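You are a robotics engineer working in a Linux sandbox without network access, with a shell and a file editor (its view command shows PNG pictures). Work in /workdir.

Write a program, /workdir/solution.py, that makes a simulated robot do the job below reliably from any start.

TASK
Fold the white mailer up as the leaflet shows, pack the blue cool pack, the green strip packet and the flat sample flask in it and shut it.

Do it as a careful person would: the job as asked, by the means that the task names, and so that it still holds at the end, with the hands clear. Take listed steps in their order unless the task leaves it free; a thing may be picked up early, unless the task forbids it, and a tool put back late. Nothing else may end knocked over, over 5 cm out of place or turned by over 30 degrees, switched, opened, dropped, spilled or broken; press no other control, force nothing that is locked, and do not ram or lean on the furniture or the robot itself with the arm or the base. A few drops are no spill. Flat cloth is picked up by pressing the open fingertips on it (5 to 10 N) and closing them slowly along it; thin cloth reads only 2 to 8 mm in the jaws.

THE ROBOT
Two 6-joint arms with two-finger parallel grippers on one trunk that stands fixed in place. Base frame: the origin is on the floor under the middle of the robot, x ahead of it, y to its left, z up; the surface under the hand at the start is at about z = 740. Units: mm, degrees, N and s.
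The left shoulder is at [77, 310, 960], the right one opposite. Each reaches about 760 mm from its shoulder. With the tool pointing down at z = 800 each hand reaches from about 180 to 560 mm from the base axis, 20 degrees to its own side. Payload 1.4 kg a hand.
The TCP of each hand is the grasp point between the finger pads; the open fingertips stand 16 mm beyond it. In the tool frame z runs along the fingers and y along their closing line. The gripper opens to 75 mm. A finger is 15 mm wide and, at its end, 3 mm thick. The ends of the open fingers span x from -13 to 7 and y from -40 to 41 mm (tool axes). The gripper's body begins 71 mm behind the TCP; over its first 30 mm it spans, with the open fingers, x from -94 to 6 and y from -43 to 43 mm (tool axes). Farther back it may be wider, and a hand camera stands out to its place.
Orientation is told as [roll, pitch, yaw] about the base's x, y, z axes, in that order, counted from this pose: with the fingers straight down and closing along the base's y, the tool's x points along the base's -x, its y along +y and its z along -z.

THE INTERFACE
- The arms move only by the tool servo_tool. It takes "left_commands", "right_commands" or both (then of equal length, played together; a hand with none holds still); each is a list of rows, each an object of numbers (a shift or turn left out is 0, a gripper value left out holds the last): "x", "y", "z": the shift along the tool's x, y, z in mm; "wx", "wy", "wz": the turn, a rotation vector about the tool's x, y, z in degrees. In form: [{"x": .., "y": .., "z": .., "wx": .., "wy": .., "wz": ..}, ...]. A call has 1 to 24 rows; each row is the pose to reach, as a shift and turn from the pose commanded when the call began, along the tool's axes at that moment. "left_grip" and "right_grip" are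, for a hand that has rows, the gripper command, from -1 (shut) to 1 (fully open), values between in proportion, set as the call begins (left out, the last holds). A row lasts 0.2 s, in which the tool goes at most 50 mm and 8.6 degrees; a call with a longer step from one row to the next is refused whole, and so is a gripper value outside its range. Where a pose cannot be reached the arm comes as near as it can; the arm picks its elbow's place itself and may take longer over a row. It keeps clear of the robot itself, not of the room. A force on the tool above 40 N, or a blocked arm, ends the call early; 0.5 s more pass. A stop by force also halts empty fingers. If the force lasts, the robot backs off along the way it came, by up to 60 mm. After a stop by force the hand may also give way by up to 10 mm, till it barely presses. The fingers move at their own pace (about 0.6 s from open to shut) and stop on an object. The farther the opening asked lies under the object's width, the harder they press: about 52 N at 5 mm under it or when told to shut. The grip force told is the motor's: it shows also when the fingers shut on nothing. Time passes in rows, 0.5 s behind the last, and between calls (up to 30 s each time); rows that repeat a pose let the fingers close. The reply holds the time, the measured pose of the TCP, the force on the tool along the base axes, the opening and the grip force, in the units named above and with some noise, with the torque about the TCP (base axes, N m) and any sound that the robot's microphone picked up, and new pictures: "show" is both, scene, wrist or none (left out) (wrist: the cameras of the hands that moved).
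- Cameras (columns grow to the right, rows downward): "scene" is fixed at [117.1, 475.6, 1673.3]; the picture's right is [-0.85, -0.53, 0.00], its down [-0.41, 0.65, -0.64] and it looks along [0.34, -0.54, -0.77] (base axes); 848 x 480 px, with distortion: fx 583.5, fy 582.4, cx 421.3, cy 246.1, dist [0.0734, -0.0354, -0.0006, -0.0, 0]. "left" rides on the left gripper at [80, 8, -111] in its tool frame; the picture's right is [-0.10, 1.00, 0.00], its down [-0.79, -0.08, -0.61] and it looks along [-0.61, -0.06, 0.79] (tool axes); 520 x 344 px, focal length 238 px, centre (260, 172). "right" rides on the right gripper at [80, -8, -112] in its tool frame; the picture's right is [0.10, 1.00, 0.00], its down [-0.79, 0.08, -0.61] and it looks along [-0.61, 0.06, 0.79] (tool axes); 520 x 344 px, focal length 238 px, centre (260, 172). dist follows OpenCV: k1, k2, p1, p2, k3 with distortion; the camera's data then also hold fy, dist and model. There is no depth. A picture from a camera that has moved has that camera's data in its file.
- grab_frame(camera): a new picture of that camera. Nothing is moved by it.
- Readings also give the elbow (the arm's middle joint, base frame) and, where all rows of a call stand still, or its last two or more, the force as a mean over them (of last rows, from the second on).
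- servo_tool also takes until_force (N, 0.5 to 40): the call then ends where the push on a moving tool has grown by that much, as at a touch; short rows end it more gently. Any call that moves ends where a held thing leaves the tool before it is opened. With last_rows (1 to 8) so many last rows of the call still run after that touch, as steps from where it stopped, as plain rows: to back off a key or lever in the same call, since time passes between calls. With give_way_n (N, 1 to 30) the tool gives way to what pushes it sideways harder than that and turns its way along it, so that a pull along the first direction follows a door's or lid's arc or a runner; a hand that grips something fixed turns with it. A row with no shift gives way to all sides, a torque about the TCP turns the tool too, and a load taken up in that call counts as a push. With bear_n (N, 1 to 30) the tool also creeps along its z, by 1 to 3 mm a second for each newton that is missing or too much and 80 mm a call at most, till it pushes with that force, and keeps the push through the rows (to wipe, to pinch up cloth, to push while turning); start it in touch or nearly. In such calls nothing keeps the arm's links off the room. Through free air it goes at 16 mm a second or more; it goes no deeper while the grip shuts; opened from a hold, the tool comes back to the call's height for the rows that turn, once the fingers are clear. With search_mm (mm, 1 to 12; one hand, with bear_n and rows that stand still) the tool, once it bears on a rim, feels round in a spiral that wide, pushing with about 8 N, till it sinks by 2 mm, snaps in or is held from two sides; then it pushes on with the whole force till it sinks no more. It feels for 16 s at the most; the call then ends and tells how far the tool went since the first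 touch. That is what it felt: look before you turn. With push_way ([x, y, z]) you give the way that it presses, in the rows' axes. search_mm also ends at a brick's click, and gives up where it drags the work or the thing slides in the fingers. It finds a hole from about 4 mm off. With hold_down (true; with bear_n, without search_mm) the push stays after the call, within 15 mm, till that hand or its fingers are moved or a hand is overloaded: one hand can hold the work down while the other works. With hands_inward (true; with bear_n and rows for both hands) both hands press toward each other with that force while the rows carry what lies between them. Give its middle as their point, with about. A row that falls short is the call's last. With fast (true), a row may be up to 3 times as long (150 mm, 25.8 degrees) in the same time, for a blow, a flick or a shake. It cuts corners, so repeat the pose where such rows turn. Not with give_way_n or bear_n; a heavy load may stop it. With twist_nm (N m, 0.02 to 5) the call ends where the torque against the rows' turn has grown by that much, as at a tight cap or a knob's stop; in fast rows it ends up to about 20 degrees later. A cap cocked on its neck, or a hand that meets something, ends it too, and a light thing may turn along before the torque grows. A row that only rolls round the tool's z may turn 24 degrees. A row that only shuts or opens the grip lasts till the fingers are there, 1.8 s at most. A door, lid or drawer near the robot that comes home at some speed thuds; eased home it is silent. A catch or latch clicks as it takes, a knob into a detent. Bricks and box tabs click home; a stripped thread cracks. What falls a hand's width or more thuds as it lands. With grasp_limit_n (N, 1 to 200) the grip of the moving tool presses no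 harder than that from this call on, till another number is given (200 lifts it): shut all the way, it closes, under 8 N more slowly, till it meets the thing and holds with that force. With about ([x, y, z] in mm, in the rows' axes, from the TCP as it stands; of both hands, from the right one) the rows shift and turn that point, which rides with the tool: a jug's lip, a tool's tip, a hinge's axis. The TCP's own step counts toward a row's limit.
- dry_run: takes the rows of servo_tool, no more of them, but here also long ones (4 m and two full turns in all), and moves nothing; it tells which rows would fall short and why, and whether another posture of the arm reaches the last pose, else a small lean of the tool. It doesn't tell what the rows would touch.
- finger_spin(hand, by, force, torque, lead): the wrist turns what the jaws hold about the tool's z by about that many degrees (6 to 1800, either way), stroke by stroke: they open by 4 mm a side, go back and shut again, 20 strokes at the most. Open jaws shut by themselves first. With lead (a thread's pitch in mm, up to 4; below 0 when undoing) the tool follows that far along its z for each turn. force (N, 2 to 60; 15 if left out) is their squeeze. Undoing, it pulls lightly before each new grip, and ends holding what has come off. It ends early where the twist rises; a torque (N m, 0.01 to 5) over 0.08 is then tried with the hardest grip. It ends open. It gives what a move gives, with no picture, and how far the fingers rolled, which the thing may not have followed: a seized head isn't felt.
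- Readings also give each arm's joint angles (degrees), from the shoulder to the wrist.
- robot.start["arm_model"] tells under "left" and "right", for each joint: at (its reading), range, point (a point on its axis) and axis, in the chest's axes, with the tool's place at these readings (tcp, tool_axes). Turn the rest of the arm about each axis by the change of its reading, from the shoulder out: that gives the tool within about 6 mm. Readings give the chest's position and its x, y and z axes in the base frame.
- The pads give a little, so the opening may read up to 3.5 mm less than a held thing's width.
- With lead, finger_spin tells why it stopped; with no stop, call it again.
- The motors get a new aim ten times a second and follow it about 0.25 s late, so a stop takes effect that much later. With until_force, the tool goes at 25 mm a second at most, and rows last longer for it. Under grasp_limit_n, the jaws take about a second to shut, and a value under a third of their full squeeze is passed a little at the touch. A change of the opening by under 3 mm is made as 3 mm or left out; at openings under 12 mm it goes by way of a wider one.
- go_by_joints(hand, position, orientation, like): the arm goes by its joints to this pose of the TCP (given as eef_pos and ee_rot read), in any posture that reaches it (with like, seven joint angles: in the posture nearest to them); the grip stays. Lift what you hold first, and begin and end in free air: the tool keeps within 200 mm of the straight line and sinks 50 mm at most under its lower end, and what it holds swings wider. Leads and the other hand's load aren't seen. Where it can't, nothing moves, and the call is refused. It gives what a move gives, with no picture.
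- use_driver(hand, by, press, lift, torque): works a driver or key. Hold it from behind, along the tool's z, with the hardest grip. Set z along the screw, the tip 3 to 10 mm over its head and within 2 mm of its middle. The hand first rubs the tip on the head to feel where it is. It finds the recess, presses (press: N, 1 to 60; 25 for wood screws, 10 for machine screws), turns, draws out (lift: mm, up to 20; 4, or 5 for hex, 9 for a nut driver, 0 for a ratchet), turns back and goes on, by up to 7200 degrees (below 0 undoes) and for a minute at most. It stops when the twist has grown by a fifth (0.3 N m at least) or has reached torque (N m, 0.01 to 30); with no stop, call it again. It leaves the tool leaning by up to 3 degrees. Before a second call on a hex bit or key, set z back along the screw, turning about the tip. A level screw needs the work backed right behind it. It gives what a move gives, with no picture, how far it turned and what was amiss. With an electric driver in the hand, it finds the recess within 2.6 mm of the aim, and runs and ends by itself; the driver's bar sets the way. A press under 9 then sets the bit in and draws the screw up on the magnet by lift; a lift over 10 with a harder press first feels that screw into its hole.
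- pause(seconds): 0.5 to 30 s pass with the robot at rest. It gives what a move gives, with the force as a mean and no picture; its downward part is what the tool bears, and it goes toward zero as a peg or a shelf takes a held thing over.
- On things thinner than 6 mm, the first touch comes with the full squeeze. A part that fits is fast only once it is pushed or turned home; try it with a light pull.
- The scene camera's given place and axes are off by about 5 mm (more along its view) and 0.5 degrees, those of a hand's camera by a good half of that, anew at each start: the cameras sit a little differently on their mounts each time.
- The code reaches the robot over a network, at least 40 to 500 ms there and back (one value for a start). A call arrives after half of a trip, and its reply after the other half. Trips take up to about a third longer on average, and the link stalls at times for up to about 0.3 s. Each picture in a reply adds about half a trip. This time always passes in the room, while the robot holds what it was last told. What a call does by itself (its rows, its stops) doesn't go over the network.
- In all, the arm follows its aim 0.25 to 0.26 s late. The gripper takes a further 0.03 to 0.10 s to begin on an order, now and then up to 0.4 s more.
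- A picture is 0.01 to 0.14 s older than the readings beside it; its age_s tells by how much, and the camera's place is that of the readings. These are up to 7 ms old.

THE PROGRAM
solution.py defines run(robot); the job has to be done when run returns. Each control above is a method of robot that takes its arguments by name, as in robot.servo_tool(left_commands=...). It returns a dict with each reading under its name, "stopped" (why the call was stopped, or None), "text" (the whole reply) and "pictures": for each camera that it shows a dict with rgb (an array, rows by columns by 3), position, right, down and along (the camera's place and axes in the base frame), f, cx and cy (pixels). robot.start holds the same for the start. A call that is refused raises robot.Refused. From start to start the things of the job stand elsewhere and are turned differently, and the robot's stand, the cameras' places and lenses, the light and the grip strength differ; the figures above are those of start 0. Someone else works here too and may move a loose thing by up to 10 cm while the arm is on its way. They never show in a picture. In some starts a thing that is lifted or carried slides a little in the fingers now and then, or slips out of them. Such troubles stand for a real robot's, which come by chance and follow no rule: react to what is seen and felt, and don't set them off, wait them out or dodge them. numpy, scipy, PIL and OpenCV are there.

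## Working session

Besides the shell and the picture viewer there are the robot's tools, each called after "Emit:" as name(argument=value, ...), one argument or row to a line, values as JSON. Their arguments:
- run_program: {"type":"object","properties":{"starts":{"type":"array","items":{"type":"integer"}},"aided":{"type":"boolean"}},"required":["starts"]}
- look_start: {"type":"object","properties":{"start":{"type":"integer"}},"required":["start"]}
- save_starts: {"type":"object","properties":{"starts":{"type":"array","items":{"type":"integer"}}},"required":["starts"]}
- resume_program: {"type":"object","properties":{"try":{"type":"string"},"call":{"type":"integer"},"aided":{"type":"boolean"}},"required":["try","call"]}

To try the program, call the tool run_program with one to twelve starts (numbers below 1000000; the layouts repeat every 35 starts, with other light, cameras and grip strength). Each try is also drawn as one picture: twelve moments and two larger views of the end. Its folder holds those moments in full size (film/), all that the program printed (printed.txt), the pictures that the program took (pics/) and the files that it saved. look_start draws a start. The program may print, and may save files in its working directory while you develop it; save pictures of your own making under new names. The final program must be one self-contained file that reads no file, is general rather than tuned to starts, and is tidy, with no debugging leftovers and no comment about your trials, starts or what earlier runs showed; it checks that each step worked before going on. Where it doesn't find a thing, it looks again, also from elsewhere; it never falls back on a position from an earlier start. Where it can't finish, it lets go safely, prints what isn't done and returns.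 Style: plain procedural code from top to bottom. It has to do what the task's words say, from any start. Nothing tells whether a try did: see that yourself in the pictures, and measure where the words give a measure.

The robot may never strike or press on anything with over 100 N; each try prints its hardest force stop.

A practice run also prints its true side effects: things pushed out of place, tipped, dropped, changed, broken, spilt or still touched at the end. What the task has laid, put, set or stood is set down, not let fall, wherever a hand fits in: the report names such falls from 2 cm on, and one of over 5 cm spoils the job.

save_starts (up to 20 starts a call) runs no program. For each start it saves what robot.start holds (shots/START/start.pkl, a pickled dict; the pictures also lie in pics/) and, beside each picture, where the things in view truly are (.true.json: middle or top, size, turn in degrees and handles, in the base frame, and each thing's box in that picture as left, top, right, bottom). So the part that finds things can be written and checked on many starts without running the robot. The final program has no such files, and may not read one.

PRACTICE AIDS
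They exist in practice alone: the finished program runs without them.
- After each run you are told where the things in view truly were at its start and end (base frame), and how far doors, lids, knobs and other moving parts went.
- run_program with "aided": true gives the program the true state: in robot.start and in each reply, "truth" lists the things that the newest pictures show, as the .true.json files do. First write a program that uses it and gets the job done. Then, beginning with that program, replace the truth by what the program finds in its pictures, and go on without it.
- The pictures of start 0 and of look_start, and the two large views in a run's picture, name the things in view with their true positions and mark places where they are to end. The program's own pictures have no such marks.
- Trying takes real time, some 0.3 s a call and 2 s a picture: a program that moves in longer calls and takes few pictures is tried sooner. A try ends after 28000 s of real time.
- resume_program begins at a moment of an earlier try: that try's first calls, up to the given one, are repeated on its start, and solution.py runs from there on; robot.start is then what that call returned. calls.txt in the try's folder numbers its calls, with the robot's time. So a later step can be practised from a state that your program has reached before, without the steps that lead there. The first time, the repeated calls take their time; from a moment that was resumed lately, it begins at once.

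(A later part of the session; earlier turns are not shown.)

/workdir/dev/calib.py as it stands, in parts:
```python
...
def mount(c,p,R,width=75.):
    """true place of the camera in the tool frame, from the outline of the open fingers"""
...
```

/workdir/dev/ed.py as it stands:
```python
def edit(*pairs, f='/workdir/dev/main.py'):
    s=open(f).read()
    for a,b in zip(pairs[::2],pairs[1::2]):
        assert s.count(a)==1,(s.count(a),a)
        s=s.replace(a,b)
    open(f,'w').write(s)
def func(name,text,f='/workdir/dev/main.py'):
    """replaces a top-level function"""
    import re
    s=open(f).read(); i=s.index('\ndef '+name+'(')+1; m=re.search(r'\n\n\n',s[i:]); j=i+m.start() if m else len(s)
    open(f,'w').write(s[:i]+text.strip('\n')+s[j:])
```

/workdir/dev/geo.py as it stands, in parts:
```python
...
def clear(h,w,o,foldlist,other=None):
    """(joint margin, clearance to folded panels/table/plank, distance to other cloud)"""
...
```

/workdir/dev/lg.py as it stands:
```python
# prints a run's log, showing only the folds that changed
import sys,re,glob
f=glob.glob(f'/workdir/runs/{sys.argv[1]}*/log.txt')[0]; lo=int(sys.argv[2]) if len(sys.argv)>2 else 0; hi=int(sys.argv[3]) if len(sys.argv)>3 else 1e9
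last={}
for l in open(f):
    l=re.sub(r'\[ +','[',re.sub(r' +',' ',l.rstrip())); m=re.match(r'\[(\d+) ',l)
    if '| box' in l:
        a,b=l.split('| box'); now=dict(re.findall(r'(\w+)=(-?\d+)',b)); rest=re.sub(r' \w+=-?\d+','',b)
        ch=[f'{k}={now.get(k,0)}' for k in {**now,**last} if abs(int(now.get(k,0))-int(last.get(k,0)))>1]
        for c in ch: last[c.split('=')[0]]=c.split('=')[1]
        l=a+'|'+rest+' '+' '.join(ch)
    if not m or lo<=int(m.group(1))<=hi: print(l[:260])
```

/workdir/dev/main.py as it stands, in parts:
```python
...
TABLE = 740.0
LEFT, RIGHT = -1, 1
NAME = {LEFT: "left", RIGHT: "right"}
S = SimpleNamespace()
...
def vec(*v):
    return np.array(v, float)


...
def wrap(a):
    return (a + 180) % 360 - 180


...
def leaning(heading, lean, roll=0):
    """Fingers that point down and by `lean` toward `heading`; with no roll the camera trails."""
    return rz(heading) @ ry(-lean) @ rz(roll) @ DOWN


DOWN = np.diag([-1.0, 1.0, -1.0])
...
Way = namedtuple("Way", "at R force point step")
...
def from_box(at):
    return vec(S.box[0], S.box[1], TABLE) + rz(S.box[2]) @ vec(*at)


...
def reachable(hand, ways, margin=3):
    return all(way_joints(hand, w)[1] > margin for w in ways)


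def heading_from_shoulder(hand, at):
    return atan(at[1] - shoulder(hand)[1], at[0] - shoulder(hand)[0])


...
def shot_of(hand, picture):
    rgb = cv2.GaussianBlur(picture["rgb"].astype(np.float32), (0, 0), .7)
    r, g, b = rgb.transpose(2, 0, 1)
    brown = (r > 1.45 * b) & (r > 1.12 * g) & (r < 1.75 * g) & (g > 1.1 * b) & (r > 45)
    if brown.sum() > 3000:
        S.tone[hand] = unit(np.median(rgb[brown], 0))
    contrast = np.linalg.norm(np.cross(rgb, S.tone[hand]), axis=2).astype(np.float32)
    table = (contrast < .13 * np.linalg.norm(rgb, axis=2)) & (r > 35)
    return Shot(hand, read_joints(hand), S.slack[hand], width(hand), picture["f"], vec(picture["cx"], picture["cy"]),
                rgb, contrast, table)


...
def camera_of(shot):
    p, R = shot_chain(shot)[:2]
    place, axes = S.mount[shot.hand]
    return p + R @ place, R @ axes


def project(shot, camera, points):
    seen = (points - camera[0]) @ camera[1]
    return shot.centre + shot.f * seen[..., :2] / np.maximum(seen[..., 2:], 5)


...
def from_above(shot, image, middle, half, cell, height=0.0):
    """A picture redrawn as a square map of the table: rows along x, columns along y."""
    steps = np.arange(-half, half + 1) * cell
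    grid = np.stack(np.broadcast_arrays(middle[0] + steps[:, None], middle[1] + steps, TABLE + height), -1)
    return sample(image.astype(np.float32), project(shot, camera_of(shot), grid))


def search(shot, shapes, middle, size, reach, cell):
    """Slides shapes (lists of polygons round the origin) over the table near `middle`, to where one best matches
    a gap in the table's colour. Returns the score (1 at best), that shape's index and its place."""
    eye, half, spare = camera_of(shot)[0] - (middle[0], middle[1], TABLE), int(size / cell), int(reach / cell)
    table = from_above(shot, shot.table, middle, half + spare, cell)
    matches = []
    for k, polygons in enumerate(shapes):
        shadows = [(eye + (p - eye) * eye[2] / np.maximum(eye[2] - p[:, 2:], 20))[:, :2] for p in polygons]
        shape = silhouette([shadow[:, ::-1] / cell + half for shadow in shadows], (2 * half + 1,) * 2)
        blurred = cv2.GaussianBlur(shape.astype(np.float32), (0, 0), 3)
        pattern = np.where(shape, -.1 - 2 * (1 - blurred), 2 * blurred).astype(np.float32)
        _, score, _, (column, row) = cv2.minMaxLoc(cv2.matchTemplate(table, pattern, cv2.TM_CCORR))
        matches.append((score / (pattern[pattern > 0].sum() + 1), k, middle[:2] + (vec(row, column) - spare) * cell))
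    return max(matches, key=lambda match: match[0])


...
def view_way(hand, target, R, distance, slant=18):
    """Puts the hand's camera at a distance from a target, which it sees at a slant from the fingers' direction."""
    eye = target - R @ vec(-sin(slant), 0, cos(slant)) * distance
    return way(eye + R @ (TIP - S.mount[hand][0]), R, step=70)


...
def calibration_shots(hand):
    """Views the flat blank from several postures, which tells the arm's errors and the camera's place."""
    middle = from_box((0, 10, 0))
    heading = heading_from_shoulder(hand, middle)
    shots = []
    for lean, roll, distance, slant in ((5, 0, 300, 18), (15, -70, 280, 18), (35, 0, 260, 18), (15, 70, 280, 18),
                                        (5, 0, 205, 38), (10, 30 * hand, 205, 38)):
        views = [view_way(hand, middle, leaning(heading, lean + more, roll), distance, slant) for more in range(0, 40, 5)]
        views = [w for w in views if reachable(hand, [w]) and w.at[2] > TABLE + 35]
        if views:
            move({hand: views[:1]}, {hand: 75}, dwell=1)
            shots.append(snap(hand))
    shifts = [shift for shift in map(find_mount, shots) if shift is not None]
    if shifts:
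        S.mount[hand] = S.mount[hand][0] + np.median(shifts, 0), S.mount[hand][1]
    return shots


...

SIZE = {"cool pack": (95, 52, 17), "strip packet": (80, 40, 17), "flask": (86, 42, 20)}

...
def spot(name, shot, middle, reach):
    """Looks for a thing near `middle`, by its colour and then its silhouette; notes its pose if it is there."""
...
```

```bash
cd /workdir/dev && grep -h -E "FIT|STEP" ../runs/053_start27/log.txt | head -16 | cut -c1-200; for s in 3 19 7 1 0; do grep -h STEP ../runs/053_start$s/log.txt | head -1; grep -h FIT ../runs/053_start$s/log.txt | tail -1; done; for s in 27 3 19 7 1; do grep -h SPOT ../runs/053_start$s/log.txt | head -5; echo; done; grep -h SPOT ../runs/053_start0/log.txt | head -16
```

```text
[2 0s] FIT R 0.56 189 dbox [12  2  0] err [ 3 -3  1] dtcp [ 7  2 -5]
[11 9s] FIT L 0.33 152 dbox [-11   6   2] err [-7  4  3] dtcp [-7 14 -2]
[11 9s] FIT L 0.34 122 dbox [0 2 0] err [-7  5  2] dtcp [1 1 0]
[11 9s] FIT L 0.52 167 dbox [0 1 0] err [-8  6  2] dtcp [1 2 0]
[11 9s] FIT L 0.44 147 dbox [0 0 0] err [-7  6  2] dtcp [0 0 0]
[20 19s] FIT R 0.40 154 dbox [-1  1 -1] err [-8  7  1] dtcp [-7  2  2]
[20 19s] FIT R 0.46 147 dbox [0 0 0] err [-8  7  1] dtcp [-1  1  0]
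[20 19s] FIT R 0.30 166 dbox [1 1 1] err [-7  8  1] dtcp [2 1 1]
[20 19s] FIT R 0.37 121 dbox [0 0 0] err [-7  8  1] dtcp [0 1 0]
[23 22s] STEP 0 find the mailer ok real 38s box 361 37 -91  edge 210 back [960 940 765 680 690 710 725 740 765]
[104 92s] STEP 1 find the things to pack GAVE UP real 155s box 361 37 -91 
[23 23s] STEP 0 find the mailer ok real 40s box 294 7 -129  edge 165 back [790 625 580 615 635 660 675 880 840]
[20 20s] FIT R 0.24 77 dbox [0 0 0] err [-2 -1 -2] dtcp [ 0 -1  0]
[23 25s] STEP 0 find the mailer ok real 42s box 521 0 52  edge 340 back [1145 1130 1130  855  850  860  860  865  870]
[20 22s] FIT R 0.28 103 dbox [0 0 0] err [-3  8  2] dtcp [ 0 -1  0]
[23 28s] STEP 0 find the mailer ok real 48s box 515 -50 97  edge 295 back [1055  790  795  795  800  805  805  930 1010]
[20 25s] FIT R 0.25 87 dbox [0 0 0] err [-5 -2  0] dtcp [0 0 0]
[23 26s] STEP 0 find the mailer ok real 47s box 395 110 -55  edge 260 back [ 805  720  730  740  755  755  775 1015 1025]
[20 23s] FIT R 0.31 104 dbox [0 0 0] err [ 0  2 -1] dtcp [0 0 0]
[23 26s] STEP 0 find the mailer ok real 45s box 420 -94 -112  edge 290 back [ 795  800  800  795  795  790 1050 1065 1065]
[20 24s] FIT R 0.29 98 dbox [0 0 0] err [-10  -5  -1] dtcp [0 0 0]
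[25 23s] SPOT cool pack True 0.76 [404.8 451.9  42. ] true ([421.0, 439.0, 748.0], 39.0)
[27 24s] SPOT strip packet True 0.65 [577.6 258.6  26. ] true ([592.0, 240.0, 748.0], 25.0)
[29 25s] SPOT flask False 0.42 None true ([461.0, -242.0, 750.0], -84.0)
[31 26s] SPOT flask False 0.27 None true ([461.0, -242.0, 750.0], -84.0)
[33 28s] SPOT flask False 0.27 None true ([461.0, -242.0, 750.0], -84.0)

[25 24s] SPOT cool pack False 0.00 None true ([237.0, 263.0, 748.0], -48.0)
[27 25s] SPOT cool pack True 0.77 [228.4 265.8 -50. ] true ([237.0, 263.0, 748.0], -48.0)
[29 27s] SPOT strip packet True 0.78 [365.2 314.4  22. ] true ([366.0, 312.0, 748.0], 23.0)
[31 28s] SPOT flask False 0.27 None true ([329.0, -313.0, 750.0], -64.0)
[33 30s] SPOT flask False 0.38 None true ([329.0, -313.0, 750.0], -64.0)

[25 27s] SPOT cool pack True 0.66 [493.2 457.7   2. ] true ([504.0, 442.0, 748.0], -2.0)
[27 29s] SPOT strip packet False 0.43 None true ([706.0, 363.0, 748.0], 82.0)
[29 30s] SPOT strip packet False 0.48 None true ([706.0, 363.0, 748.0], 82.0)
[31 32s] SPOT strip packet True 0.60 [695.9 380.   82. ] true ([706.0, 363.0, 748.0], 82.0)
[33 34s] SPOT flask False 0.29 None true ([468.0, -361.0, 750.0], -88.0)

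[25 31s] SPOT cool pack True 0.61 [438.7 243.4  86. ] true ([448.0, 238.0, 748.0], 82.0)
[27 32s] SPOT strip packet False 0.50 None true ([761.0, 259.0, 748.0], -21.0)
[29 34s] SPOT strip packet False 0.36 None true ([761.0, 259.0, 748.0], -21.0)
[31 37s] SPOT strip packet True 0.56 [753.5 260.5 -18. ] true ([761.0, 259.0, 748.0], -21.0)
[33 38s] SPOT flask False 0.00 None true ([605.0, -370.0, 750.0], -60.0)

[25 28s] SPOT cool pack True 0.64 [704.7 257.5  82. ] true ([709.0, 254.0, 748.0], 82.0)
[27 30s] SPOT strip packet True 0.78 [406.7 353.2  50. ] true ([406.0, 349.0, 748.0], 50.0)
[29 31s] SPOT flask False 0.38 None true ([489.0, -204.0, 750.0], -67.0)
[31 33s] SPOT flask False 0.28 None true ([489.0, -204.0, 750.0], -67.0)
[33 35s] SPOT flask False 0.42 None true ([489.0, -204.0, 750.0], -67.0)

[25 28s] SPOT cool pack True 0.70 [423.3 237.3  -2. ] true ([429.0, 237.0, 748.0], -2.0)
[27 30s] SPOT strip packet False 0.43 None true ([625.0, 145.0, 748.0], 70.0)
[29 32s] SPOT strip packet False 0.00 None true ([625.0, 145.0, 748.0], 70.0)
[31 34s] SPOT strip packet True 0.68 [614.  143.2  70. ] true ([625.0, 145.0, 748.0], 70.0)
[33 36s] SPOT flask False 0.48 None true ([694.0, -312.0, 750.0], 11.0)
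[35 37s] SPOT flask False 0.44 None true ([694.0, -312.0, 750.0], 11.0)
[37 40s] SPOT flask True 0.51 [ 682.8 -318.2   10. ] true ([694.0, -312.0, 750.0], 11.0)
[39 42s] SPOT cool pack True 0.56 [416.4 234.7  -2. ] true ([429.0, 237.0, 748.0], -2.0)
[46 55s] SPOT strip packet True 0.77 [616.5 140.8  70. ] true ([625.0, 145.0, 748.0], 70.0)
[51 64s] SPOT strip packet True 0.57 [561. 196.  74.] true ([572.0, 201.0, 748.0], 75.0)
[53 67s] SPOT strip packet True 0.68 [565.3 197.9  74. ] true ([572.0, 201.0, 748.0], 75.0)
[58 76s] SPOT strip packet False 0.22 [422.5 337.9  74. ] true ([496.0, 268.0, 760.0], 81.0)
[60 78s] SPOT strip packet True 0.55 [497.1 262.9  74. ] true ([496.0, 268.0, 760.0], 81.0)
[62 81s] SPOT strip packet False 0.19 [497.1 262.9  74. ] true ([496.0, 268.0, 760.0], 81.0)
[64 83s] SPOT strip packet True 0.53 [498.1 262.6  74. ] true ([496.0, 268.0, 760.0], 81.0)
[66 86s] SPOT strip packet False 0.19 [498.1 262.6  74. ] true ([496.0, 268.0, 760.0], 81.0)
```

```bash
cd /workdir/dev && python lg.py 053_start0 39 62; python - <<'E'
import glob,cv2,numpy as np
fs=[sorted(glob.glob('/workdir/runs/053_start27/pics/*_right.png'))[i] for i in (7,8)]+[f for f in sorted(glob.glob('/workdir/runs/053_start0/pics/*_left.png')) if 45<int(f.split('/')[-1][:3])<61][:4]
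print(fs)
im=[cv2.imread(f) for f in fs]
while len(im)<6: im.append(im[0]*0)
cv2.imwrite('z.png',np.vstack([np.hstack(im[:3]),np.hstack(im[3:])]))
E
ls ../runs/053_start0/pics | tr '\n' ' ' | cut -c1-600
```

```text
[39 42s] SPOT cool pack True 0.56 [416.4 234.7 -2. ] true ([429.0, 237.0, 748.0], -2.0)
[40 44s] L aim[-309 -126 4] tip[-308 -127 5] f[0 0 -1] w75 | 420 -94 -112 
[41 47s] L aim[-309 -126 4] tip[-309 -126 5] f[0 0 0] w52 | 420 -94 -112 
[42 49s] L aim[-472 -192 5] tip[-471 -194 5] f[0 0 0] w52 | 420 -94 -112 
[43 50s] L aim[-472 -192 5] tip[-471 -194 4] f[0 0 0] w61 | 420 -94 -112 
[44 52s] L aim[-338 -276 190] tip[-339 -271 191] f[0 -1 0] w61 | 420 -94 -112 
[44 52s] STEP 2 lay the cool pack aside ok real 87s box 420 -94 -112
[45 55s] L aim[-296 39 83] tip[-294 37 86] f[-1 2 -2] w75 | 420 -94 -112 
[46 55s] SPOT strip packet True 0.77 [616.5 140.8 70. ] true ([625.0, 145.0, 748.0], 70.0)
[47 57s] L aim[-302 95 17] tip[-301 89 14] f[0 2 -5] w0 | 420 -94 -112 
[48 59s] L aim[-377 -90 17] tip[-371 -116 -1] f[-1 -1 -2] w0 | 420 -94 -112 
[49 60s] L aim[-377 -90 67] tip[-378 -93 64] f[0 0 1] w0 | 420 -94 -112 
[50 64s] L aim[-362 -89 88] tip[-362 -91 85] f[0 0 1] w75 | 420 -94 -112 
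[51 64s] SPOT strip packet True 0.57 [561. 196. 74.] true ([572.0, 201.0, 748.0], 75.0)
[52 67s] L aim[-322 -20 91] tip[-323 -21 88] f[0 0 1] w75 | 420 -94 -112 
[53 67s] SPOT strip packet True 0.68 [565.3 197.9 74. ] true ([572.0, 201.0, 748.0], 75.0)
[54 69s] L aim[-334 25 17] tip[-333 18 14] f[0 1 -5] w0 | 420 -94 -112 
[55 72s] L aim[-407 -161 17] tip[-401 -197 -1] f[0 0 -1] w0 | 420 -94 -112 
[56 73s] L aim[-407 -161 67] tip[-409 -164 65] f[1 0 1] w0 | 420 -94 -112 
[57 76s] L aim[-392 -159 88] tip[-393 -161 86] f[0 0 0] w75 | 420 -94 -112 
[58 76s] SPOT strip packet False 0.22 [422.5 337.9 74. ] true ([496.0, 268.0, 760.0], 81.0)
[59 78s] L aim[-326 -227 230] tip[-326 -229 227] f[0 0 1] w75 | 420 -94 -112 
[60 78s] SPOT strip packet True 0.55 [497.1 262.9 74. ] true ([496.0, 268.0, 760.0], 81.0)
[61 81s] L aim[-352 -61 88] tip[-352 -61 88] f[0 0 0] w75 | 420 -94 -112 
[62 81s] SPOT strip packet False 0.19 [497.1 262.9 74. ] true ([496.0, 268.0, 760.0], 81.0)
['/workdir/runs/053_start27/pics/033_right.png', '/workdir/runs/053_start27/pics/035_right.png', '/workdir/runs/053_start0/pics/055_left.png']
000_left.json 000_left.png 000_right.json 000_right.png 000_scene.json 000_scene.png 001_left.json 001_left.png 002_right.json 002_right.png 006_left.json 006_left.png 008_left.json 008_left.png 010_left.json 010_left.png 013_left.json 013_left.png 016_right.json 016_right.png 019_right.json 019_right.png 021_right.json 021_right.png 023_right.json 023_right.png 026_left.json 026_left.png 027_right.json 027_right.png 029_left.json 029_left.png 031_left.json 031_left.png 034_left.json 034_left.png 036_left.json 036_left.png 038_right.json 038_right.png 041_right.json 041_right.png 043_right.jso
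```

View /workdir/dev/z.png

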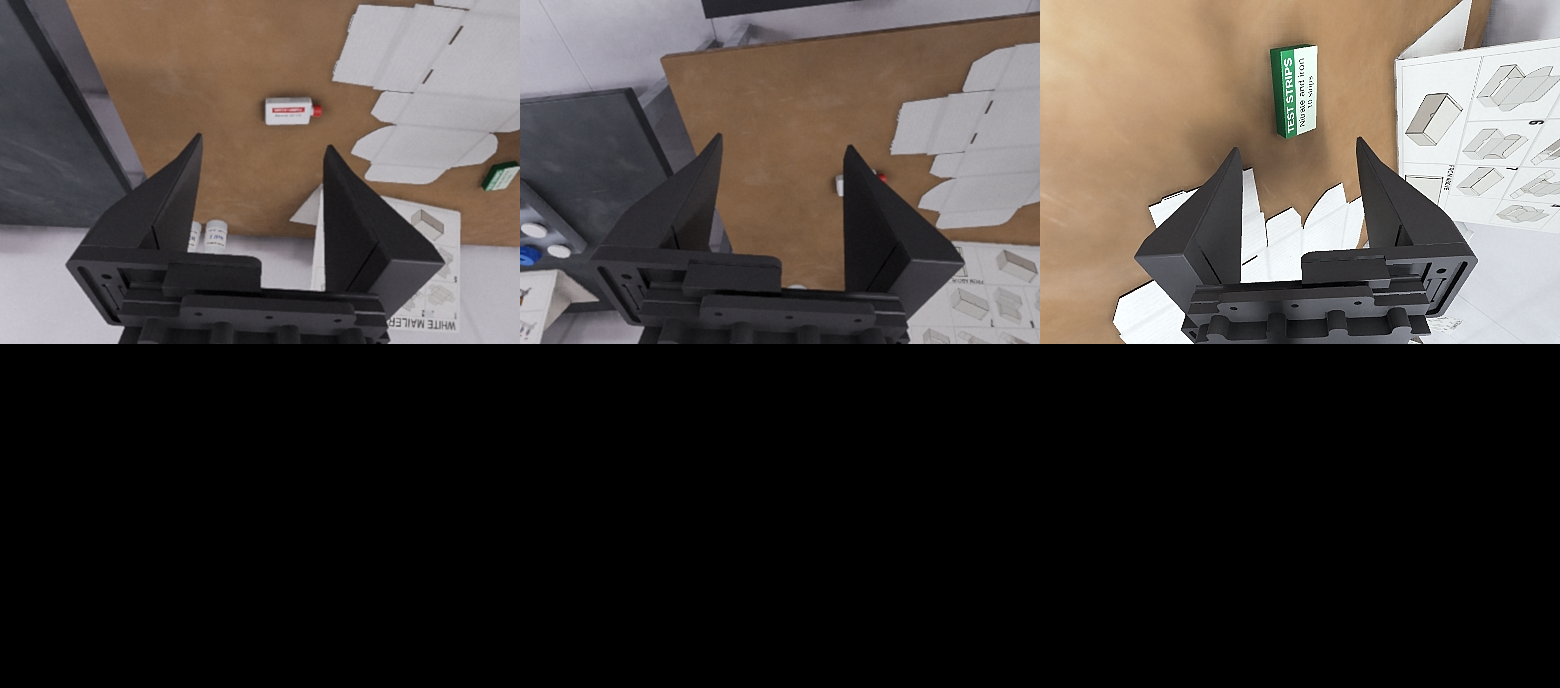

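```bash
cd /workdir/dev && cat > off.py <<'E'
# offline: shots of a run, with the state after a given call
import sys,glob,json,pickle,cv2,os; sys.path.insert(0,'/workdir/dev')
import numpy as np, main as M
from main import *
np.set_printoptions(precision=1,suppress=True,linewidth=200)
def state(run,call=None):
    d=glob.glob(f'/workdir/runs/{run}')[0]; calls=sorted(int(os.path.basename(f)[:-4]) for f in glob.glob(d+'/st/*.pkl'))
    c=calls[0] if call is None else max([k for k in calls if k<=call] or calls[:1])
    st,T=pickle.load(open(f'{d}/st/{c}.pkl','rb')); S.__dict__.update(st); S.aim={h:Way(*w) for h,w in S.aim.items()}
    return d,T
def load(f,opening=75):
    j=json.load(open(f[:-4]+'.json')); hand=LEFT if 'left' in os.path.basename(f) else RIGHT
    j=j.get('camera_data',j)
    C=np.c_[j['right'],j['down'],j['along']]; u,_,v=np.linalg.svd(C); R=u@v@S.mount[hand][1].T
    told=vec(80,-8*hand,-111.5); p=vec(*j['position'])-R@told
    S.reply[NAME[hand]+'_eef_pos']=p; S.reply[NAME[hand]+'_ee_rot']=Rotation.from_matrix(R@DOWN).as_euler('xyz',degrees=True); S.reply[NAME[hand]+'_width']=opening
    return shot_of(hand,dict(j,rgb=cv2.imread(f)[...,::-1]))
E
cat ../runs/053_start27/pics/033_right.json | head -c 500; python - <<'E'
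import sys; sys.path.insert(0,'/workdir/dev')
from off import *
for n in (27,3,19,7,1,0):
    d,T=state(f'053_start{n}',999); print([T[k]['size'] for k in ('flat sample flask','blue cool pack','green strip packet')])
print(T['flat sample flask'])
E
```

```text
{"position": [226.2, -310.8, 1079.1], "right": [-0.0898, 0.9959, -0.0033], "down": [0.6518, 0.0612, 0.7559], "along": [0.753, 0.0658, -0.6547], "f": 238.1, "cx": 260.0, "cy": 172.0, "age_s": 0.043}[[90.0, 42.0, 20.0], [95.0, 52.0, 17.0], [80.0, 40.0, 17.0]]
[[90.0, 42.0, 20.0], [95.0, 52.0, 17.0], [80.0, 40.0, 17.0]]
[[90.0, 42.0, 20.0], [95.0, 52.0, 17.0], [80.0, 40.0, 17.0]]
[[90.0, 42.0, 20.0], [95.0, 52.0, 17.0], [80.0, 40.0, 17.0]]
[[90.0, 42.0, 20.0], [95.0, 52.0, 17.0], [80.0, 40.0, 17.0]]
[[90.0, 42.0, 20.0], [95.0, 52.0, 17.0], [80.0, 40.0, 17.0]]
{'name': 'flat sample flask', 'centre': [694.0, -312.0, 750.0], 'size': [90.0, 42.0, 20.0], 'yaw': -169.0, 'tilt': 0, 'foot_top_z': [740.0, 760.0]}
```

```bash
cd /workdir/dev && cat > /tmp/t2.py <<'E'
import sys; sys.path.insert(0,'/workdir/dev')
from off import *
sc=[]
_s=M.search
def search(*a):
    r=_s(*a); sc.append(r[0]); return r
M.search=search
for n in (27,3,19,7,1,0):
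    d,T=state(f'053_start{n}'); t=state(f'053_start{n}',110)[1]['flat sample flask']; state(f'053_start{n}')
    fs=[f for f in sorted(glob.glob(d+'/pics/*_right.png')) if 28<int(os.path.basename(f)[:3])][:4]
    for f in fs:
        shot=load(f); out=[]
        for L in (66,70,74,78):
            SIZE['flask']=(L,42,20); sc.clear(); S.items.pop('flask',None); ok=M.spot('flask',shot,vec(500,-250),390)
            out.append(f"{max(sc,default=0):.2f}/{len(sc)}")
            if L==70: e=ok and S.items['flask']-(*t['centre'][:2],wrap(2*t['yaw'])/2)
        print(n,f[-13:],out,e)
E
python /tmp/t2.py
```

```text
27 033_right.png ['0.55/1', '0.54/1', '0.45/1', '0.40/1'] [ 0.6 -0.2 -2. ]
27 035_right.png ['0.30/1', '0.29/1', '0.29/1', '0.32/1'] False
27 038_right.png ['0.34/1', '0.37/1', '0.34/1', '0.30/1'] False
27 040_right.png ['0.53/1', '0.52/1', '0.48/1', '0.41/1'] [ 1.4 -6.1 -2. ]
3 036_right.png ['0.31/1', '0.34/1', '0.29/1', '0.27/1'] False
3 038_right.png ['0.51/1', '0.50/1', '0.35/1', '0.36/1'] False
3 040_right.png ['0.00/0', '0.00/0', '0.00/0', '0.00/0'] False
3 043_right.png ['0.26/1', '0.27/1', '0.23/1', '0.23/1'] False
19 038_right.png ['0.47/1', '0.41/1', '0.34/1', '0.36/1'] False
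19 041_right.png ['0.41/1', '0.41/1', '0.33/1', '0.28/1'] False
19 043_right.png ['0.00/0', '0.00/0', '0.00/0', '0.00/0'] False
19 045_right.png ['0.57/1', '0.46/1', '0.41/1', '0.42/1'] False
7 039_right.png ['0.00/0', '0.00/0', '0.00/0', '0.00/0'] False
7 042_right.png ['0.62/1', '0.59/1', '0.50/1', '0.47/1'] [-23.2   6.9  -2. ]
7 044_right.png ['0.62/1', '0.57/1', '0.48/1', '0.49/1'] [-10.5  12.9   2. ]
7 046_right.png ['0.00/0', '0.00/0', '0.00/0', '0.00/0'] False
1 034_right.png ['0.48/1', '0.53/1', '0.44/1', '0.36/1'] [  1.  -12.9   1. ]
1 036_right.png ['0.25/1', '0.24/1', '0.23/1', '0.28/1'] False
1 038_right.png ['0.54/1', '0.58/1', '0.47/1', '0.43/1'] [ 3.8 -9.7 -3. ]
1 041_right.png ['0.50/1', '0.55/1', '0.44/1', '0.42/1'] [ -0.6 -16.7   1. ]
0 038_right.png ['0.55/1', '0.57/1', '0.53/1', '0.50/1'] [-2.9 -9.3 -1. ]
0 041_right.png ['0.53/1', '0.52/1', '0.53/1', '0.50/1'] [-17.8 -15.7  -1. ]
0 043_right.png ['0.64/1', '0.66/1', '0.60/1', '0.54/1'] [-1.6 -3.8 -1. ]
```

```bash
cd /workdir/dev && cat > /tmp/t3.py <<'E'
import sys; sys.path.insert(0,'/workdir/dev')
from off import *
rows=[]
for n,k in ((27,'033'),(3,'036'),(3,'038'),(19,'038'),(19,'041'),(1,'034')):
    t=state(f'053_start{n}',110)[1]['flat sample flask']; d,_=state(f'053_start{n}')
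    shot=load(f'{d}/pics/{k}_right.png'); c=vec(*t['centre'][:2])
    a=np.dstack([from_above(shot,shot.rgb[...,i],c,110,.8) for i in (2,1,0)]); b=from_above(shot,shot.table,c,110,.8)
    rows.append(np.vstack([a,np.dstack([b*255]*3)]))
cv2.imwrite('z.png',np.hstack(rows))
E
python /tmp/t3.py
```

```text
[ WARN:0@0.386] global loadsave.cpp:1063 imwrite_ Unsupported depth image for selected encoder is fallbacked to CV_8U.
```

View /workdir/dev/z.png

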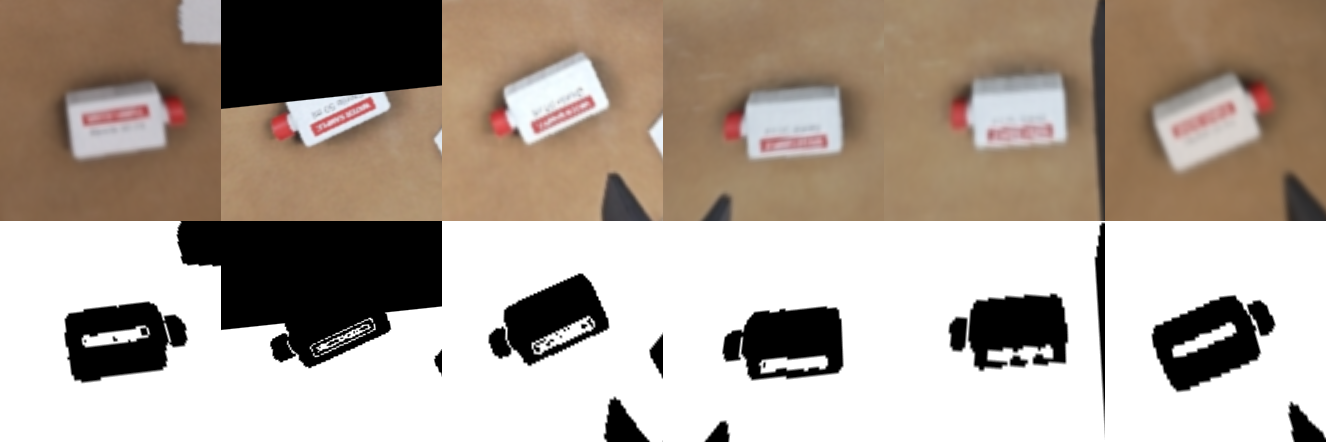

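```bash
cd /workdir/dev && python - <<'E'
from ed import *
edit("table = (contrast < .13 * np.linalg.norm(rgb, axis=2)) & (r > 35)","table = (contrast < .13 * np.linalg.norm(rgb, axis=2)) & (r > 35) & (g / S.tone[hand][1] > .8 * b / S.tone[hand][2])",
'"flask": (86, 42, 20)','"flask": (69, 42, 20)')
E
python /tmp/t2.py; sed -n 1,200p /tmp/t2.py >/dev/null; python - <<'E'
import sys; sys.path.insert(0,'/workdir/dev')
from off import *
# calibration views that are skipped
for n in (27,3,19):
    state(f'053_start{n}')
    for hand in NAME:
        middle=from_box((0,10,0)); heading=heading_from_shoulder(hand,middle)
        for lean, roll, distance, slant in ((5, 0, 300, 18), (15, -70, 280, 18), (35, 0, 260, 18), (15, 70, 280, 18),(5, 0, 205, 38), (10, 30 * hand, 205, 38)):
            views=[view_way(hand, middle, leaning(heading, lean + more, roll), distance, slant) for more in range(0, 40, 5)]
            ok=[i*5 for i,w in enumerate(views) if reachable(hand,[w]) and w.at[2]>TABLE+35]
            print(n,hand,lean,roll,ok[:1],round(views[0].at[2]-740),end=' | ')
        print()
E
```

```text
27 033_right.png ['0.57/1', '0.57/1', '0.49/1', '0.45/1'] [ 0.6 -0.2 -2. ]
27 035_right.png ['0.30/1', '0.30/1', '0.29/1', '0.32/1'] False
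27 038_right.png ['0.34/1', '0.38/1', '0.34/1', '0.30/1'] False
27 040_right.png ['0.56/1', '0.55/1', '0.51/1', '0.44/1'] [ 1.4 -6.1 -2. ]
3 036_right.png ['0.36/1', '0.38/1', '0.33/1', '0.30/1'] False
3 038_right.png ['0.57/1', '0.54/1', '0.43/1', '0.43/1'] [-16.8   1.6   2. ]
3 040_right.png ['0.00/0', '0.00/0', '0.00/0', '0.00/0'] False
3 043_right.png ['0.28/1', '0.28/1', '0.25/1', '0.25/1'] False
19 038_right.png ['0.52/1', '0.46/1', '0.40/1', '0.42/1'] False
19 041_right.png ['0.45/1', '0.43/1', '0.37/1', '0.33/1'] False
19 043_right.png ['0.00/0', '0.00/0', '0.00/0', '0.00/0'] False
19 045_right.png ['0.60/1', '0.52/1', '0.47/1', '0.48/1'] [-1.2 14.4 -2. ]
7 039_right.png ['0.00/0', '0.00/0', '0.00/0', '0.00/0'] False
7 042_right.png ['0.59/1', '0.58/1', '0.53/1', '0.49/1'] [-23.2   6.9   2. ]
7 044_right.png ['0.65/1', '0.61/1', '0.54/1', '0.55/1'] [-10.5  10.9   2. ]
7 046_right.png ['0.00/0', '0.00/0', '0.00/0', '0.00/0'] False
1 034_right.png ['0.50/1', '0.55/1', '0.48/1', '0.42/1'] [  1.  -12.9   1. ]
1 036_right.png ['0.22/1', '0.21/1', '0.21/1', '0.26/1'] False
1 038_right.png ['0.57/1', '0.61/1', '0.53/1', '0.49/1'] [ 3.8 -9.7 -3. ]
1 041_right.png ['0.54/1', '0.59/1', '0.48/1', '0.46/1'] [ -0.6 -16.7   5. ]
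0 038_right.png ['0.62/1', '0.63/1', '0.59/1', '0.55/1'] [-2.9 -9.3 -1. ]
0 041_right.png ['0.61/1', '0.59/1', '0.58/1', '0.56/1'] [-17.8 -15.7  -1. ]
0 043_right.png ['0.71/1', '0.73/1', '0.67/1', '0.60/1'] [-1.6 -3.8 -1. ]
27 -1 5 0 [0] 162 | 27 -1 15 -70 [0] 137 | 27 -1 35 0 [0] 100 | 27 -1 15 70 [0] 141 | 27 -1 5 0 [0] 36 | 27 -1 10 -30 [] 32 | 
27 1 5 0 [0] 161 | 27 1 15 -70 [0] 140 | 27 1 35 0 [0] 99 | 27 1 15 70 [0] 135 | 27 1 5 0 [] 34 | 27 1 10 30 [] 30 | 
3 -1 5 0 [0] 161 | 3 -1 15 -70 [0] 136 | 3 -1 35 0 [0] 102 | 3 -1 15 70 [0] 141 | 3 -1 5 0 [0] 35 | 3 -1 10 -30 [] 31 | 
3 1 5 0 [0] 163 | 3 1 15 -70 [0] 142 | 3 1 35 0 [0] 102 | 3 1 15 70 [0] 138 | 3 1 5 0 [0] 37 | 3 1 10 30 [] 32 | 
19 -1 5 0 [10] 157 | 19 -1 15 -70 [0] 133 | 19 -1 35 0 [0] 99 | 19 -1 15 70 [0] 136 | 19 -1 5 0 [] 31 | 19 -1 10 -30 [] 27 | 
19 1 5 0 [10] 161 | 19 1 15 -70 [0] 139 | 19 1 35 0 [0] 100 | 19 1 15 70 [0] 137 | 19 1 5 0 [] 34 | 19 1 10 30 [] 30 | 
```

```bash
cd /workdir/dev && python - <<'E'
from ed import *
edit("table = from_above(shot, shot.table, middle, half + spare, cell)","table = from_above(shot, cv2.dilate(shot.table.astype(np.uint8), np.ones((3, 3))), middle, half + spare, cell)",
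"(5, 0, 205, 38), (10, 30 * hand, 205, 38)","(5, 0, 212, 38), (10, 30 * hand, 215, 38)","w.at[2] > TABLE + 35]","w.at[2] > TABLE + 30]")
E
python /tmp/t2.py | awk '{print $1,$2,$3,$4,$5,$6,$7,$8,$9,$10}' | grep -v 0.00/0; cat > /tmp/t4.py <<'E'
import sys; sys.path.insert(0,'/workdir/dev')
from off import *
sc=[]
_s=M.search
def search(*a):
    r=_s(*a); sc.append(r[0]); return r
M.search=search
for n in (27,3,19,7,1,0):
    d,T=state(f'053_start{n}')
    fs=[f for f in sorted(glob.glob(d+'/pics/*_left.png')) if 25<int(os.path.basename(f)[:3])<42][:4]
    for name in ('cool pack','strip packet'):
        out=[]
        for f in fs:
            sc.clear(); M.spot(name,load(f),vec(500,250),390); out.append([round(x,2) for x in sc])
        print(n,name,out)
E
python /tmp/t4.py
```

```text
27 033_right.png ['0.48/1', '0.41/1', '0.37/1', '0.37/1'] False   
27 035_right.png ['0.32/1', '0.28/1', '0.31/1', '0.30/1'] False   
27 038_right.png ['0.39/1', '0.37/1', '0.30/1', '0.27/1'] False   
27 040_right.png ['0.46/1', '0.43/1', '0.35/1', '0.34/1'] False   
3 036_right.png ['0.36/1', '0.35/1', '0.31/1', '0.29/1'] False   
3 038_right.png ['0.42/1', '0.36/1', '0.30/1', '0.30/1'] False   
3 043_right.png ['0.23/1', '0.25/1', '0.22/1', '0.22/1'] False   
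19 038_right.png ['0.38/1', '0.31/1', '0.30/1', '0.31/1'] False   
19 041_right.png ['0.35/1', '0.28/1', '0.23/1', '0.25/1'] False   
19 045_right.png ['0.39/1', '0.33/1', '0.33/1', '0.31/1'] False   
7 042_right.png ['0.36/1', '0.33/1', '0.30/1', '0.27/1'] False   
7 044_right.png ['0.51/1', '0.45/1', '0.43/1', '0.40/1'] False   
1 034_right.png ['0.41/1', '0.38/1', '0.28/1', '0.29/1'] False   
1 036_right.png ['0.23/1', '0.23/1', '0.29/1', '0.36/1'] False   
1 038_right.png ['0.49/1', '0.47/1', '0.38/1', '0.35/1'] False   
1 041_right.png ['0.44/1', '0.41/1', '0.31/1', '0.32/1'] False   
0 038_right.png ['0.42/1', '0.39/1', '0.38/1', '0.37/1'] False   
0 041_right.png ['0.42/1', '0.42/1', '0.40/1', '0.34/1'] False   
0 043_right.png ['0.58/1', '0.53/1', '0.50/1', '0.46/1'] [-3.6 -3.8 -5. ]
27 cool pack [[np.float32(0.62)], [np.float32(0.62)]]
27 strip packet [[np.float32(0.31)], [np.float32(0.3)]]
3 cool pack [[np.float32(0.49), np.float32(0.23)], [np.float32(0.24)], [np.float32(0.57)], [np.float32(0.24)]]
3 strip packet [[np.float32(0.4)], [np.float32(0.52)], [np.float32(0.37)], [np.float32(0.51)]]
19 cool pack [[np.float32(0.36)], [np.float32(0.41)], [np.float32(0.41)], [np.float32(0.43)]]
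19 strip packet [[np.float32(0.28)], [np.float32(0.27)], [np.float32(0.27)], [np.float32(0.18)]]
7 cool pack [[np.float32(0.41)], [np.float32(0.47)], [np.float32(0.48)], [np.float32(0.29), np.float32(0.31)]]
7 strip packet [[np.float32(0.24)], [np.float32(0.24)], [np.float32(0.23)], [np.float32(0.27)]]
1 cool pack [[np.float32(0.33)], [np.float32(0.33)], [np.float32(0.33)]]
1 strip packet [[np.float32(0.45)], [np.float32(0.49)], [np.float32(0.49)]]
0 cool pack [[np.float32(0.41)], [np.float32(0.51)], [np.float32(0.51)], [np.float32(0.19), np.float32(0.5), np.float32(0.25)]]
0 strip packet [[np.float32(0.27)], [np.float32(0.31)], [np.float32(0.31)], []]
```

```bash
cd /workdir/dev && python - <<'E'
from ed import *
edit("cv2.dilate(shot.table.astype(np.uint8), np.ones((3, 3))), middle","cv2.erode(shot.table.astype(np.uint8), np.ones((3, 3))), middle")
E
sed -i 's/round(x,2)/round(float(x),2)/' /tmp/t4.py; python /tmp/t2.py | awk '{print $1,$2,$3,$4,$5,$6,$7,$8,$9,$10}' | grep -v 0.00/0 | head -12; python /tmp/t4.py; cat > /tmp/t3.py <<'E'
import sys; sys.path.insert(0,'/workdir/dev')
from off import *
rows=[]
for n,k,name in ((27,'033_right','flask'),(19,'041_right','flask'),(27,'029_left','strip packet'),(19,'031_left','strip packet'),(1,'029_left','cool pack'),(0,'055_left','strip packet')):
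    d,_=state(f'053_start{n}')
    f=min(glob.glob(f'{d}/pics/*_{k[4:]}.png'),key=lambda f:abs(int(os.path.basename(f)[:3])-int(k[:3])))
    shot=load(f); 
    _s=M.search; res=[]
    def search(*a):
        r=_s(*a); res.append((r,a[1][r[1]])); return r
    M.search=search; M.spot(name,shot,vec(500,-250*shot.hand),390); M.search=_s
    (sc,_,c),shape=max(res,key=lambda r:r[0][0]); print(f[-14:],sc)
    uv=project(shot,camera_of(shot),vec(*c,745)).astype(int); Z=5
    a=np.ascontiguousarray(cv2.resize(shot.rgb[...,::-1].astype(np.uint8),None,fx=Z,fy=Z)); b=np.dstack([cv2.resize(shot.table.astype(np.uint8)*255,None,fx=Z,fy=Z,interpolation=0)]*3)
    for im in a,b:
        for p in shape: cv2.polylines(im,[((project(shot,camera_of(shot),p+(*c,740))+.5)*Z).astype(np.int32)],True,(255,0,255),1)
    cut=lambda im:cv2.resize(cv2.getRectSubPix(im,(400,400),tuple(map(float,uv*Z))),(260,260))
    rows.append(np.vstack([cut(a),cut(b)]))
cv2.imwrite('z.png',np.hstack(rows))
E
python /tmp/t3.py
```

```text
27 033_right.png ['0.62/1', '0.66/1', '0.69/1', '0.63/1'] [ 0.6 -2.2 2.
27 035_right.png ['0.30/1', '0.32/1', '0.32/1', '0.31/1'] False   
27 038_right.png ['0.34/1', '0.36/1', '0.38/1', '0.33/1'] False   
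27 040_right.png ['0.62/1', '0.68/1', '0.68/1', '0.62/1'] [ 1.4 -6.1 -2.
3 036_right.png ['0.34/1', '0.37/1', '0.36/1', '0.32/1'] False   
3 038_right.png ['0.65/1', '0.72/1', '0.66/1', '0.62/1'] [-16.8 3.6 -2. ]
3 043_right.png ['0.30/1', '0.28/1', '0.28/1', '0.28/1'] False   
19 038_right.png ['0.64/1', '0.65/1', '0.60/1', '0.59/1'] [ 1.7 19.1 6.
19 041_right.png ['0.57/1', '0.60/1', '0.60/1', '0.53/1'] [-10.7 20.8 -2. ]
19 045_right.png ['0.68/1', '0.69/1', '0.62/1', '0.59/1'] [-3.2 18.4 2. ]
7 042_right.png ['0.51/1', '0.55/1', '0.64/1', '0.59/1'] [-23.2 8.9 2. ]
7 044_right.png ['0.69/1', '0.73/1', '0.70/1', '0.66/1'] [-12.5 12.9 -2. ]
27 cool pack [[0.65], [0.65]]
27 strip packet [[0.66], [0.66]]
3 cool pack [[0.51, 0.2], [0.23], [0.69], [0.23]]
3 strip packet [[0.81], [0.75], [0.77], [0.76]]
19 cool pack [[0.33], [0.71], [0.71], [0.63]]
19 strip packet [[0.32], [0.51], [0.51], [0.65]]
7 cool pack [[0.55], [0.67], [0.66], [0.39, 0.39]]
7 strip packet [[0.33], [0.68], [0.69], [0.39]]
1 cool pack [[0.49], [0.51], [0.52]]
1 strip packet [[0.68], [0.75], [0.74]]
0 cool pack [[0.62], [0.72], [0.72], [0.19, 0.43, 0.26]]
0 strip packet [[0.26], [0.39], [0.39], []]
/033_right.png 0.6723713
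/041_right.png 0.61964595
s/029_left.png 0.6555204
s/031_left.png 0.50738466
s/029_left.png 0.5068675
s/055_left.png 0.8224831
```

View /workdir/dev/z.png

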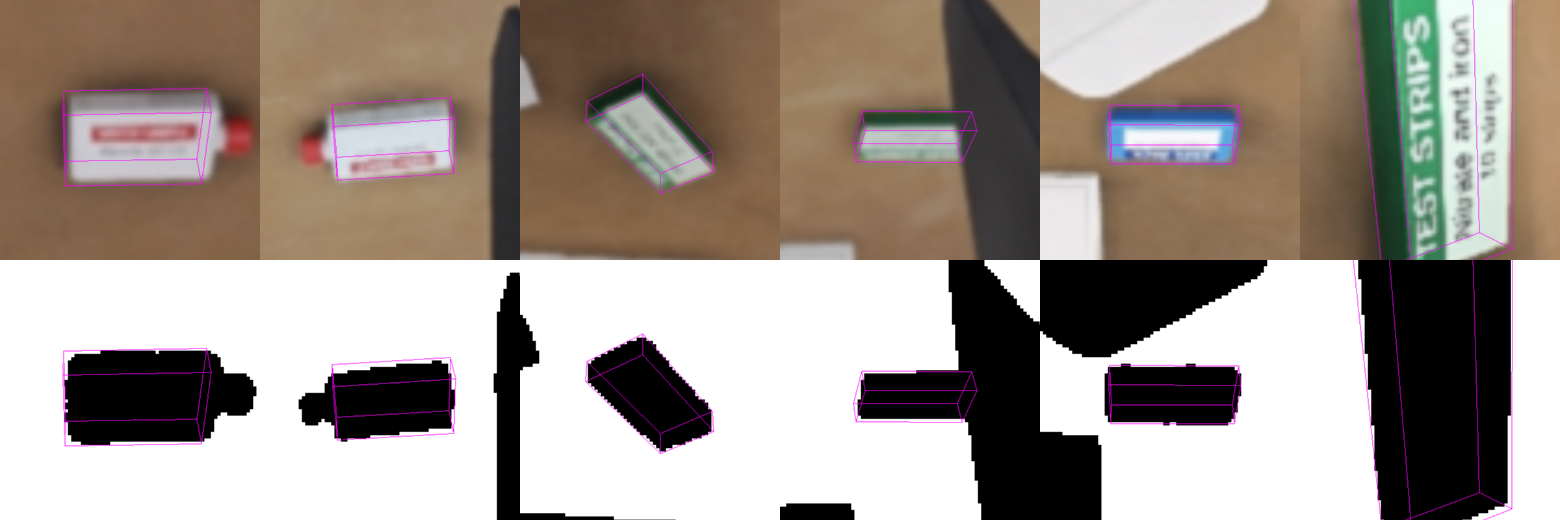

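```bash
cd /workdir/dev && python - <<'E'
from ed import *
edit("cv2.erode(shot.table.astype(np.uint8), np.ones((3, 3))), middle","shot.table, middle",
"pattern = np.where(shape, -.1 - 2 * (1 - blurred), 2 * blurred).astype(np.float32)","pattern = np.where(shape, (2 * blurred - 2.1) * (blurred > .62), 2 * blurred).astype(np.float32)")
E
python /tmp/t2.py | awk '{print $1,$2,$3,$4,$5,$6,$7,$8,$9,$10}' | grep -v 0.00/0 | head -12; python /tmp/t4.py
```

```text
27 033_right.png ['0.79/1', '0.84/1', '0.83/1', '0.78/1'] [ 0.6 -0.2 -2.
27 035_right.png ['0.41/1', '0.42/1', '0.41/1', '0.43/1'] False   
27 038_right.png ['0.42/1', '0.45/1', '0.46/1', '0.43/1'] False   
27 040_right.png ['0.78/1', '0.84/1', '0.87/1', '0.81/1'] [ 1.4 -6.1 2.
3 036_right.png ['0.42/1', '0.44/1', '0.44/1', '0.42/1'] False   
3 038_right.png ['0.80/1', '0.86/1', '0.81/1', '0.79/1'] [-16.8 3.6 -2. ]
3 043_right.png ['0.44/1', '0.44/1', '0.42/1', '0.41/1'] False   
19 038_right.png ['0.81/1', '0.81/1', '0.75/1', '0.75/1'] [ 1.7 19.1 6.
19 041_right.png ['0.73/1', '0.77/1', '0.75/1', '0.70/1'] [-10.7 20.8 -2. ]
19 045_right.png ['0.86/1', '0.86/1', '0.80/1', '0.80/1'] [-3.2 16.4 -2. ]
7 042_right.png ['0.80/1', '0.84/1', '0.82/1', '0.79/1'] [-23.2 6.9 2. ]
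7 044_right.png ['0.87/1', '0.88/1', '0.86/1', '0.84/1'] [-12.5 12.9 -2. ]
27 cool pack [[0.89], [0.89]]
27 strip packet [[0.93], [0.95]]
3 cool pack [[0.66, 0.26], [0.28], [0.93], [0.28]]
3 strip packet [[0.97], [0.94], [0.96], [0.95]]
19 cool pack [[0.41], [0.93], [0.92], [0.91]]
19 strip packet [[0.41], [0.65], [0.63], [0.85]]
7 cool pack [[0.7], [0.88], [0.88], [0.57, 0.56]]
7 strip packet [[0.44], [0.86], [0.86], [0.54]]
1 cool pack [[0.75], [0.84], [0.85]]
1 strip packet [[0.93], [0.97], [0.97]]
0 cool pack [[0.75], [0.94], [0.94], [0.23, 0.51, 0.3]]
0 strip packet [[0.35], [0.57], [0.57], []]
```

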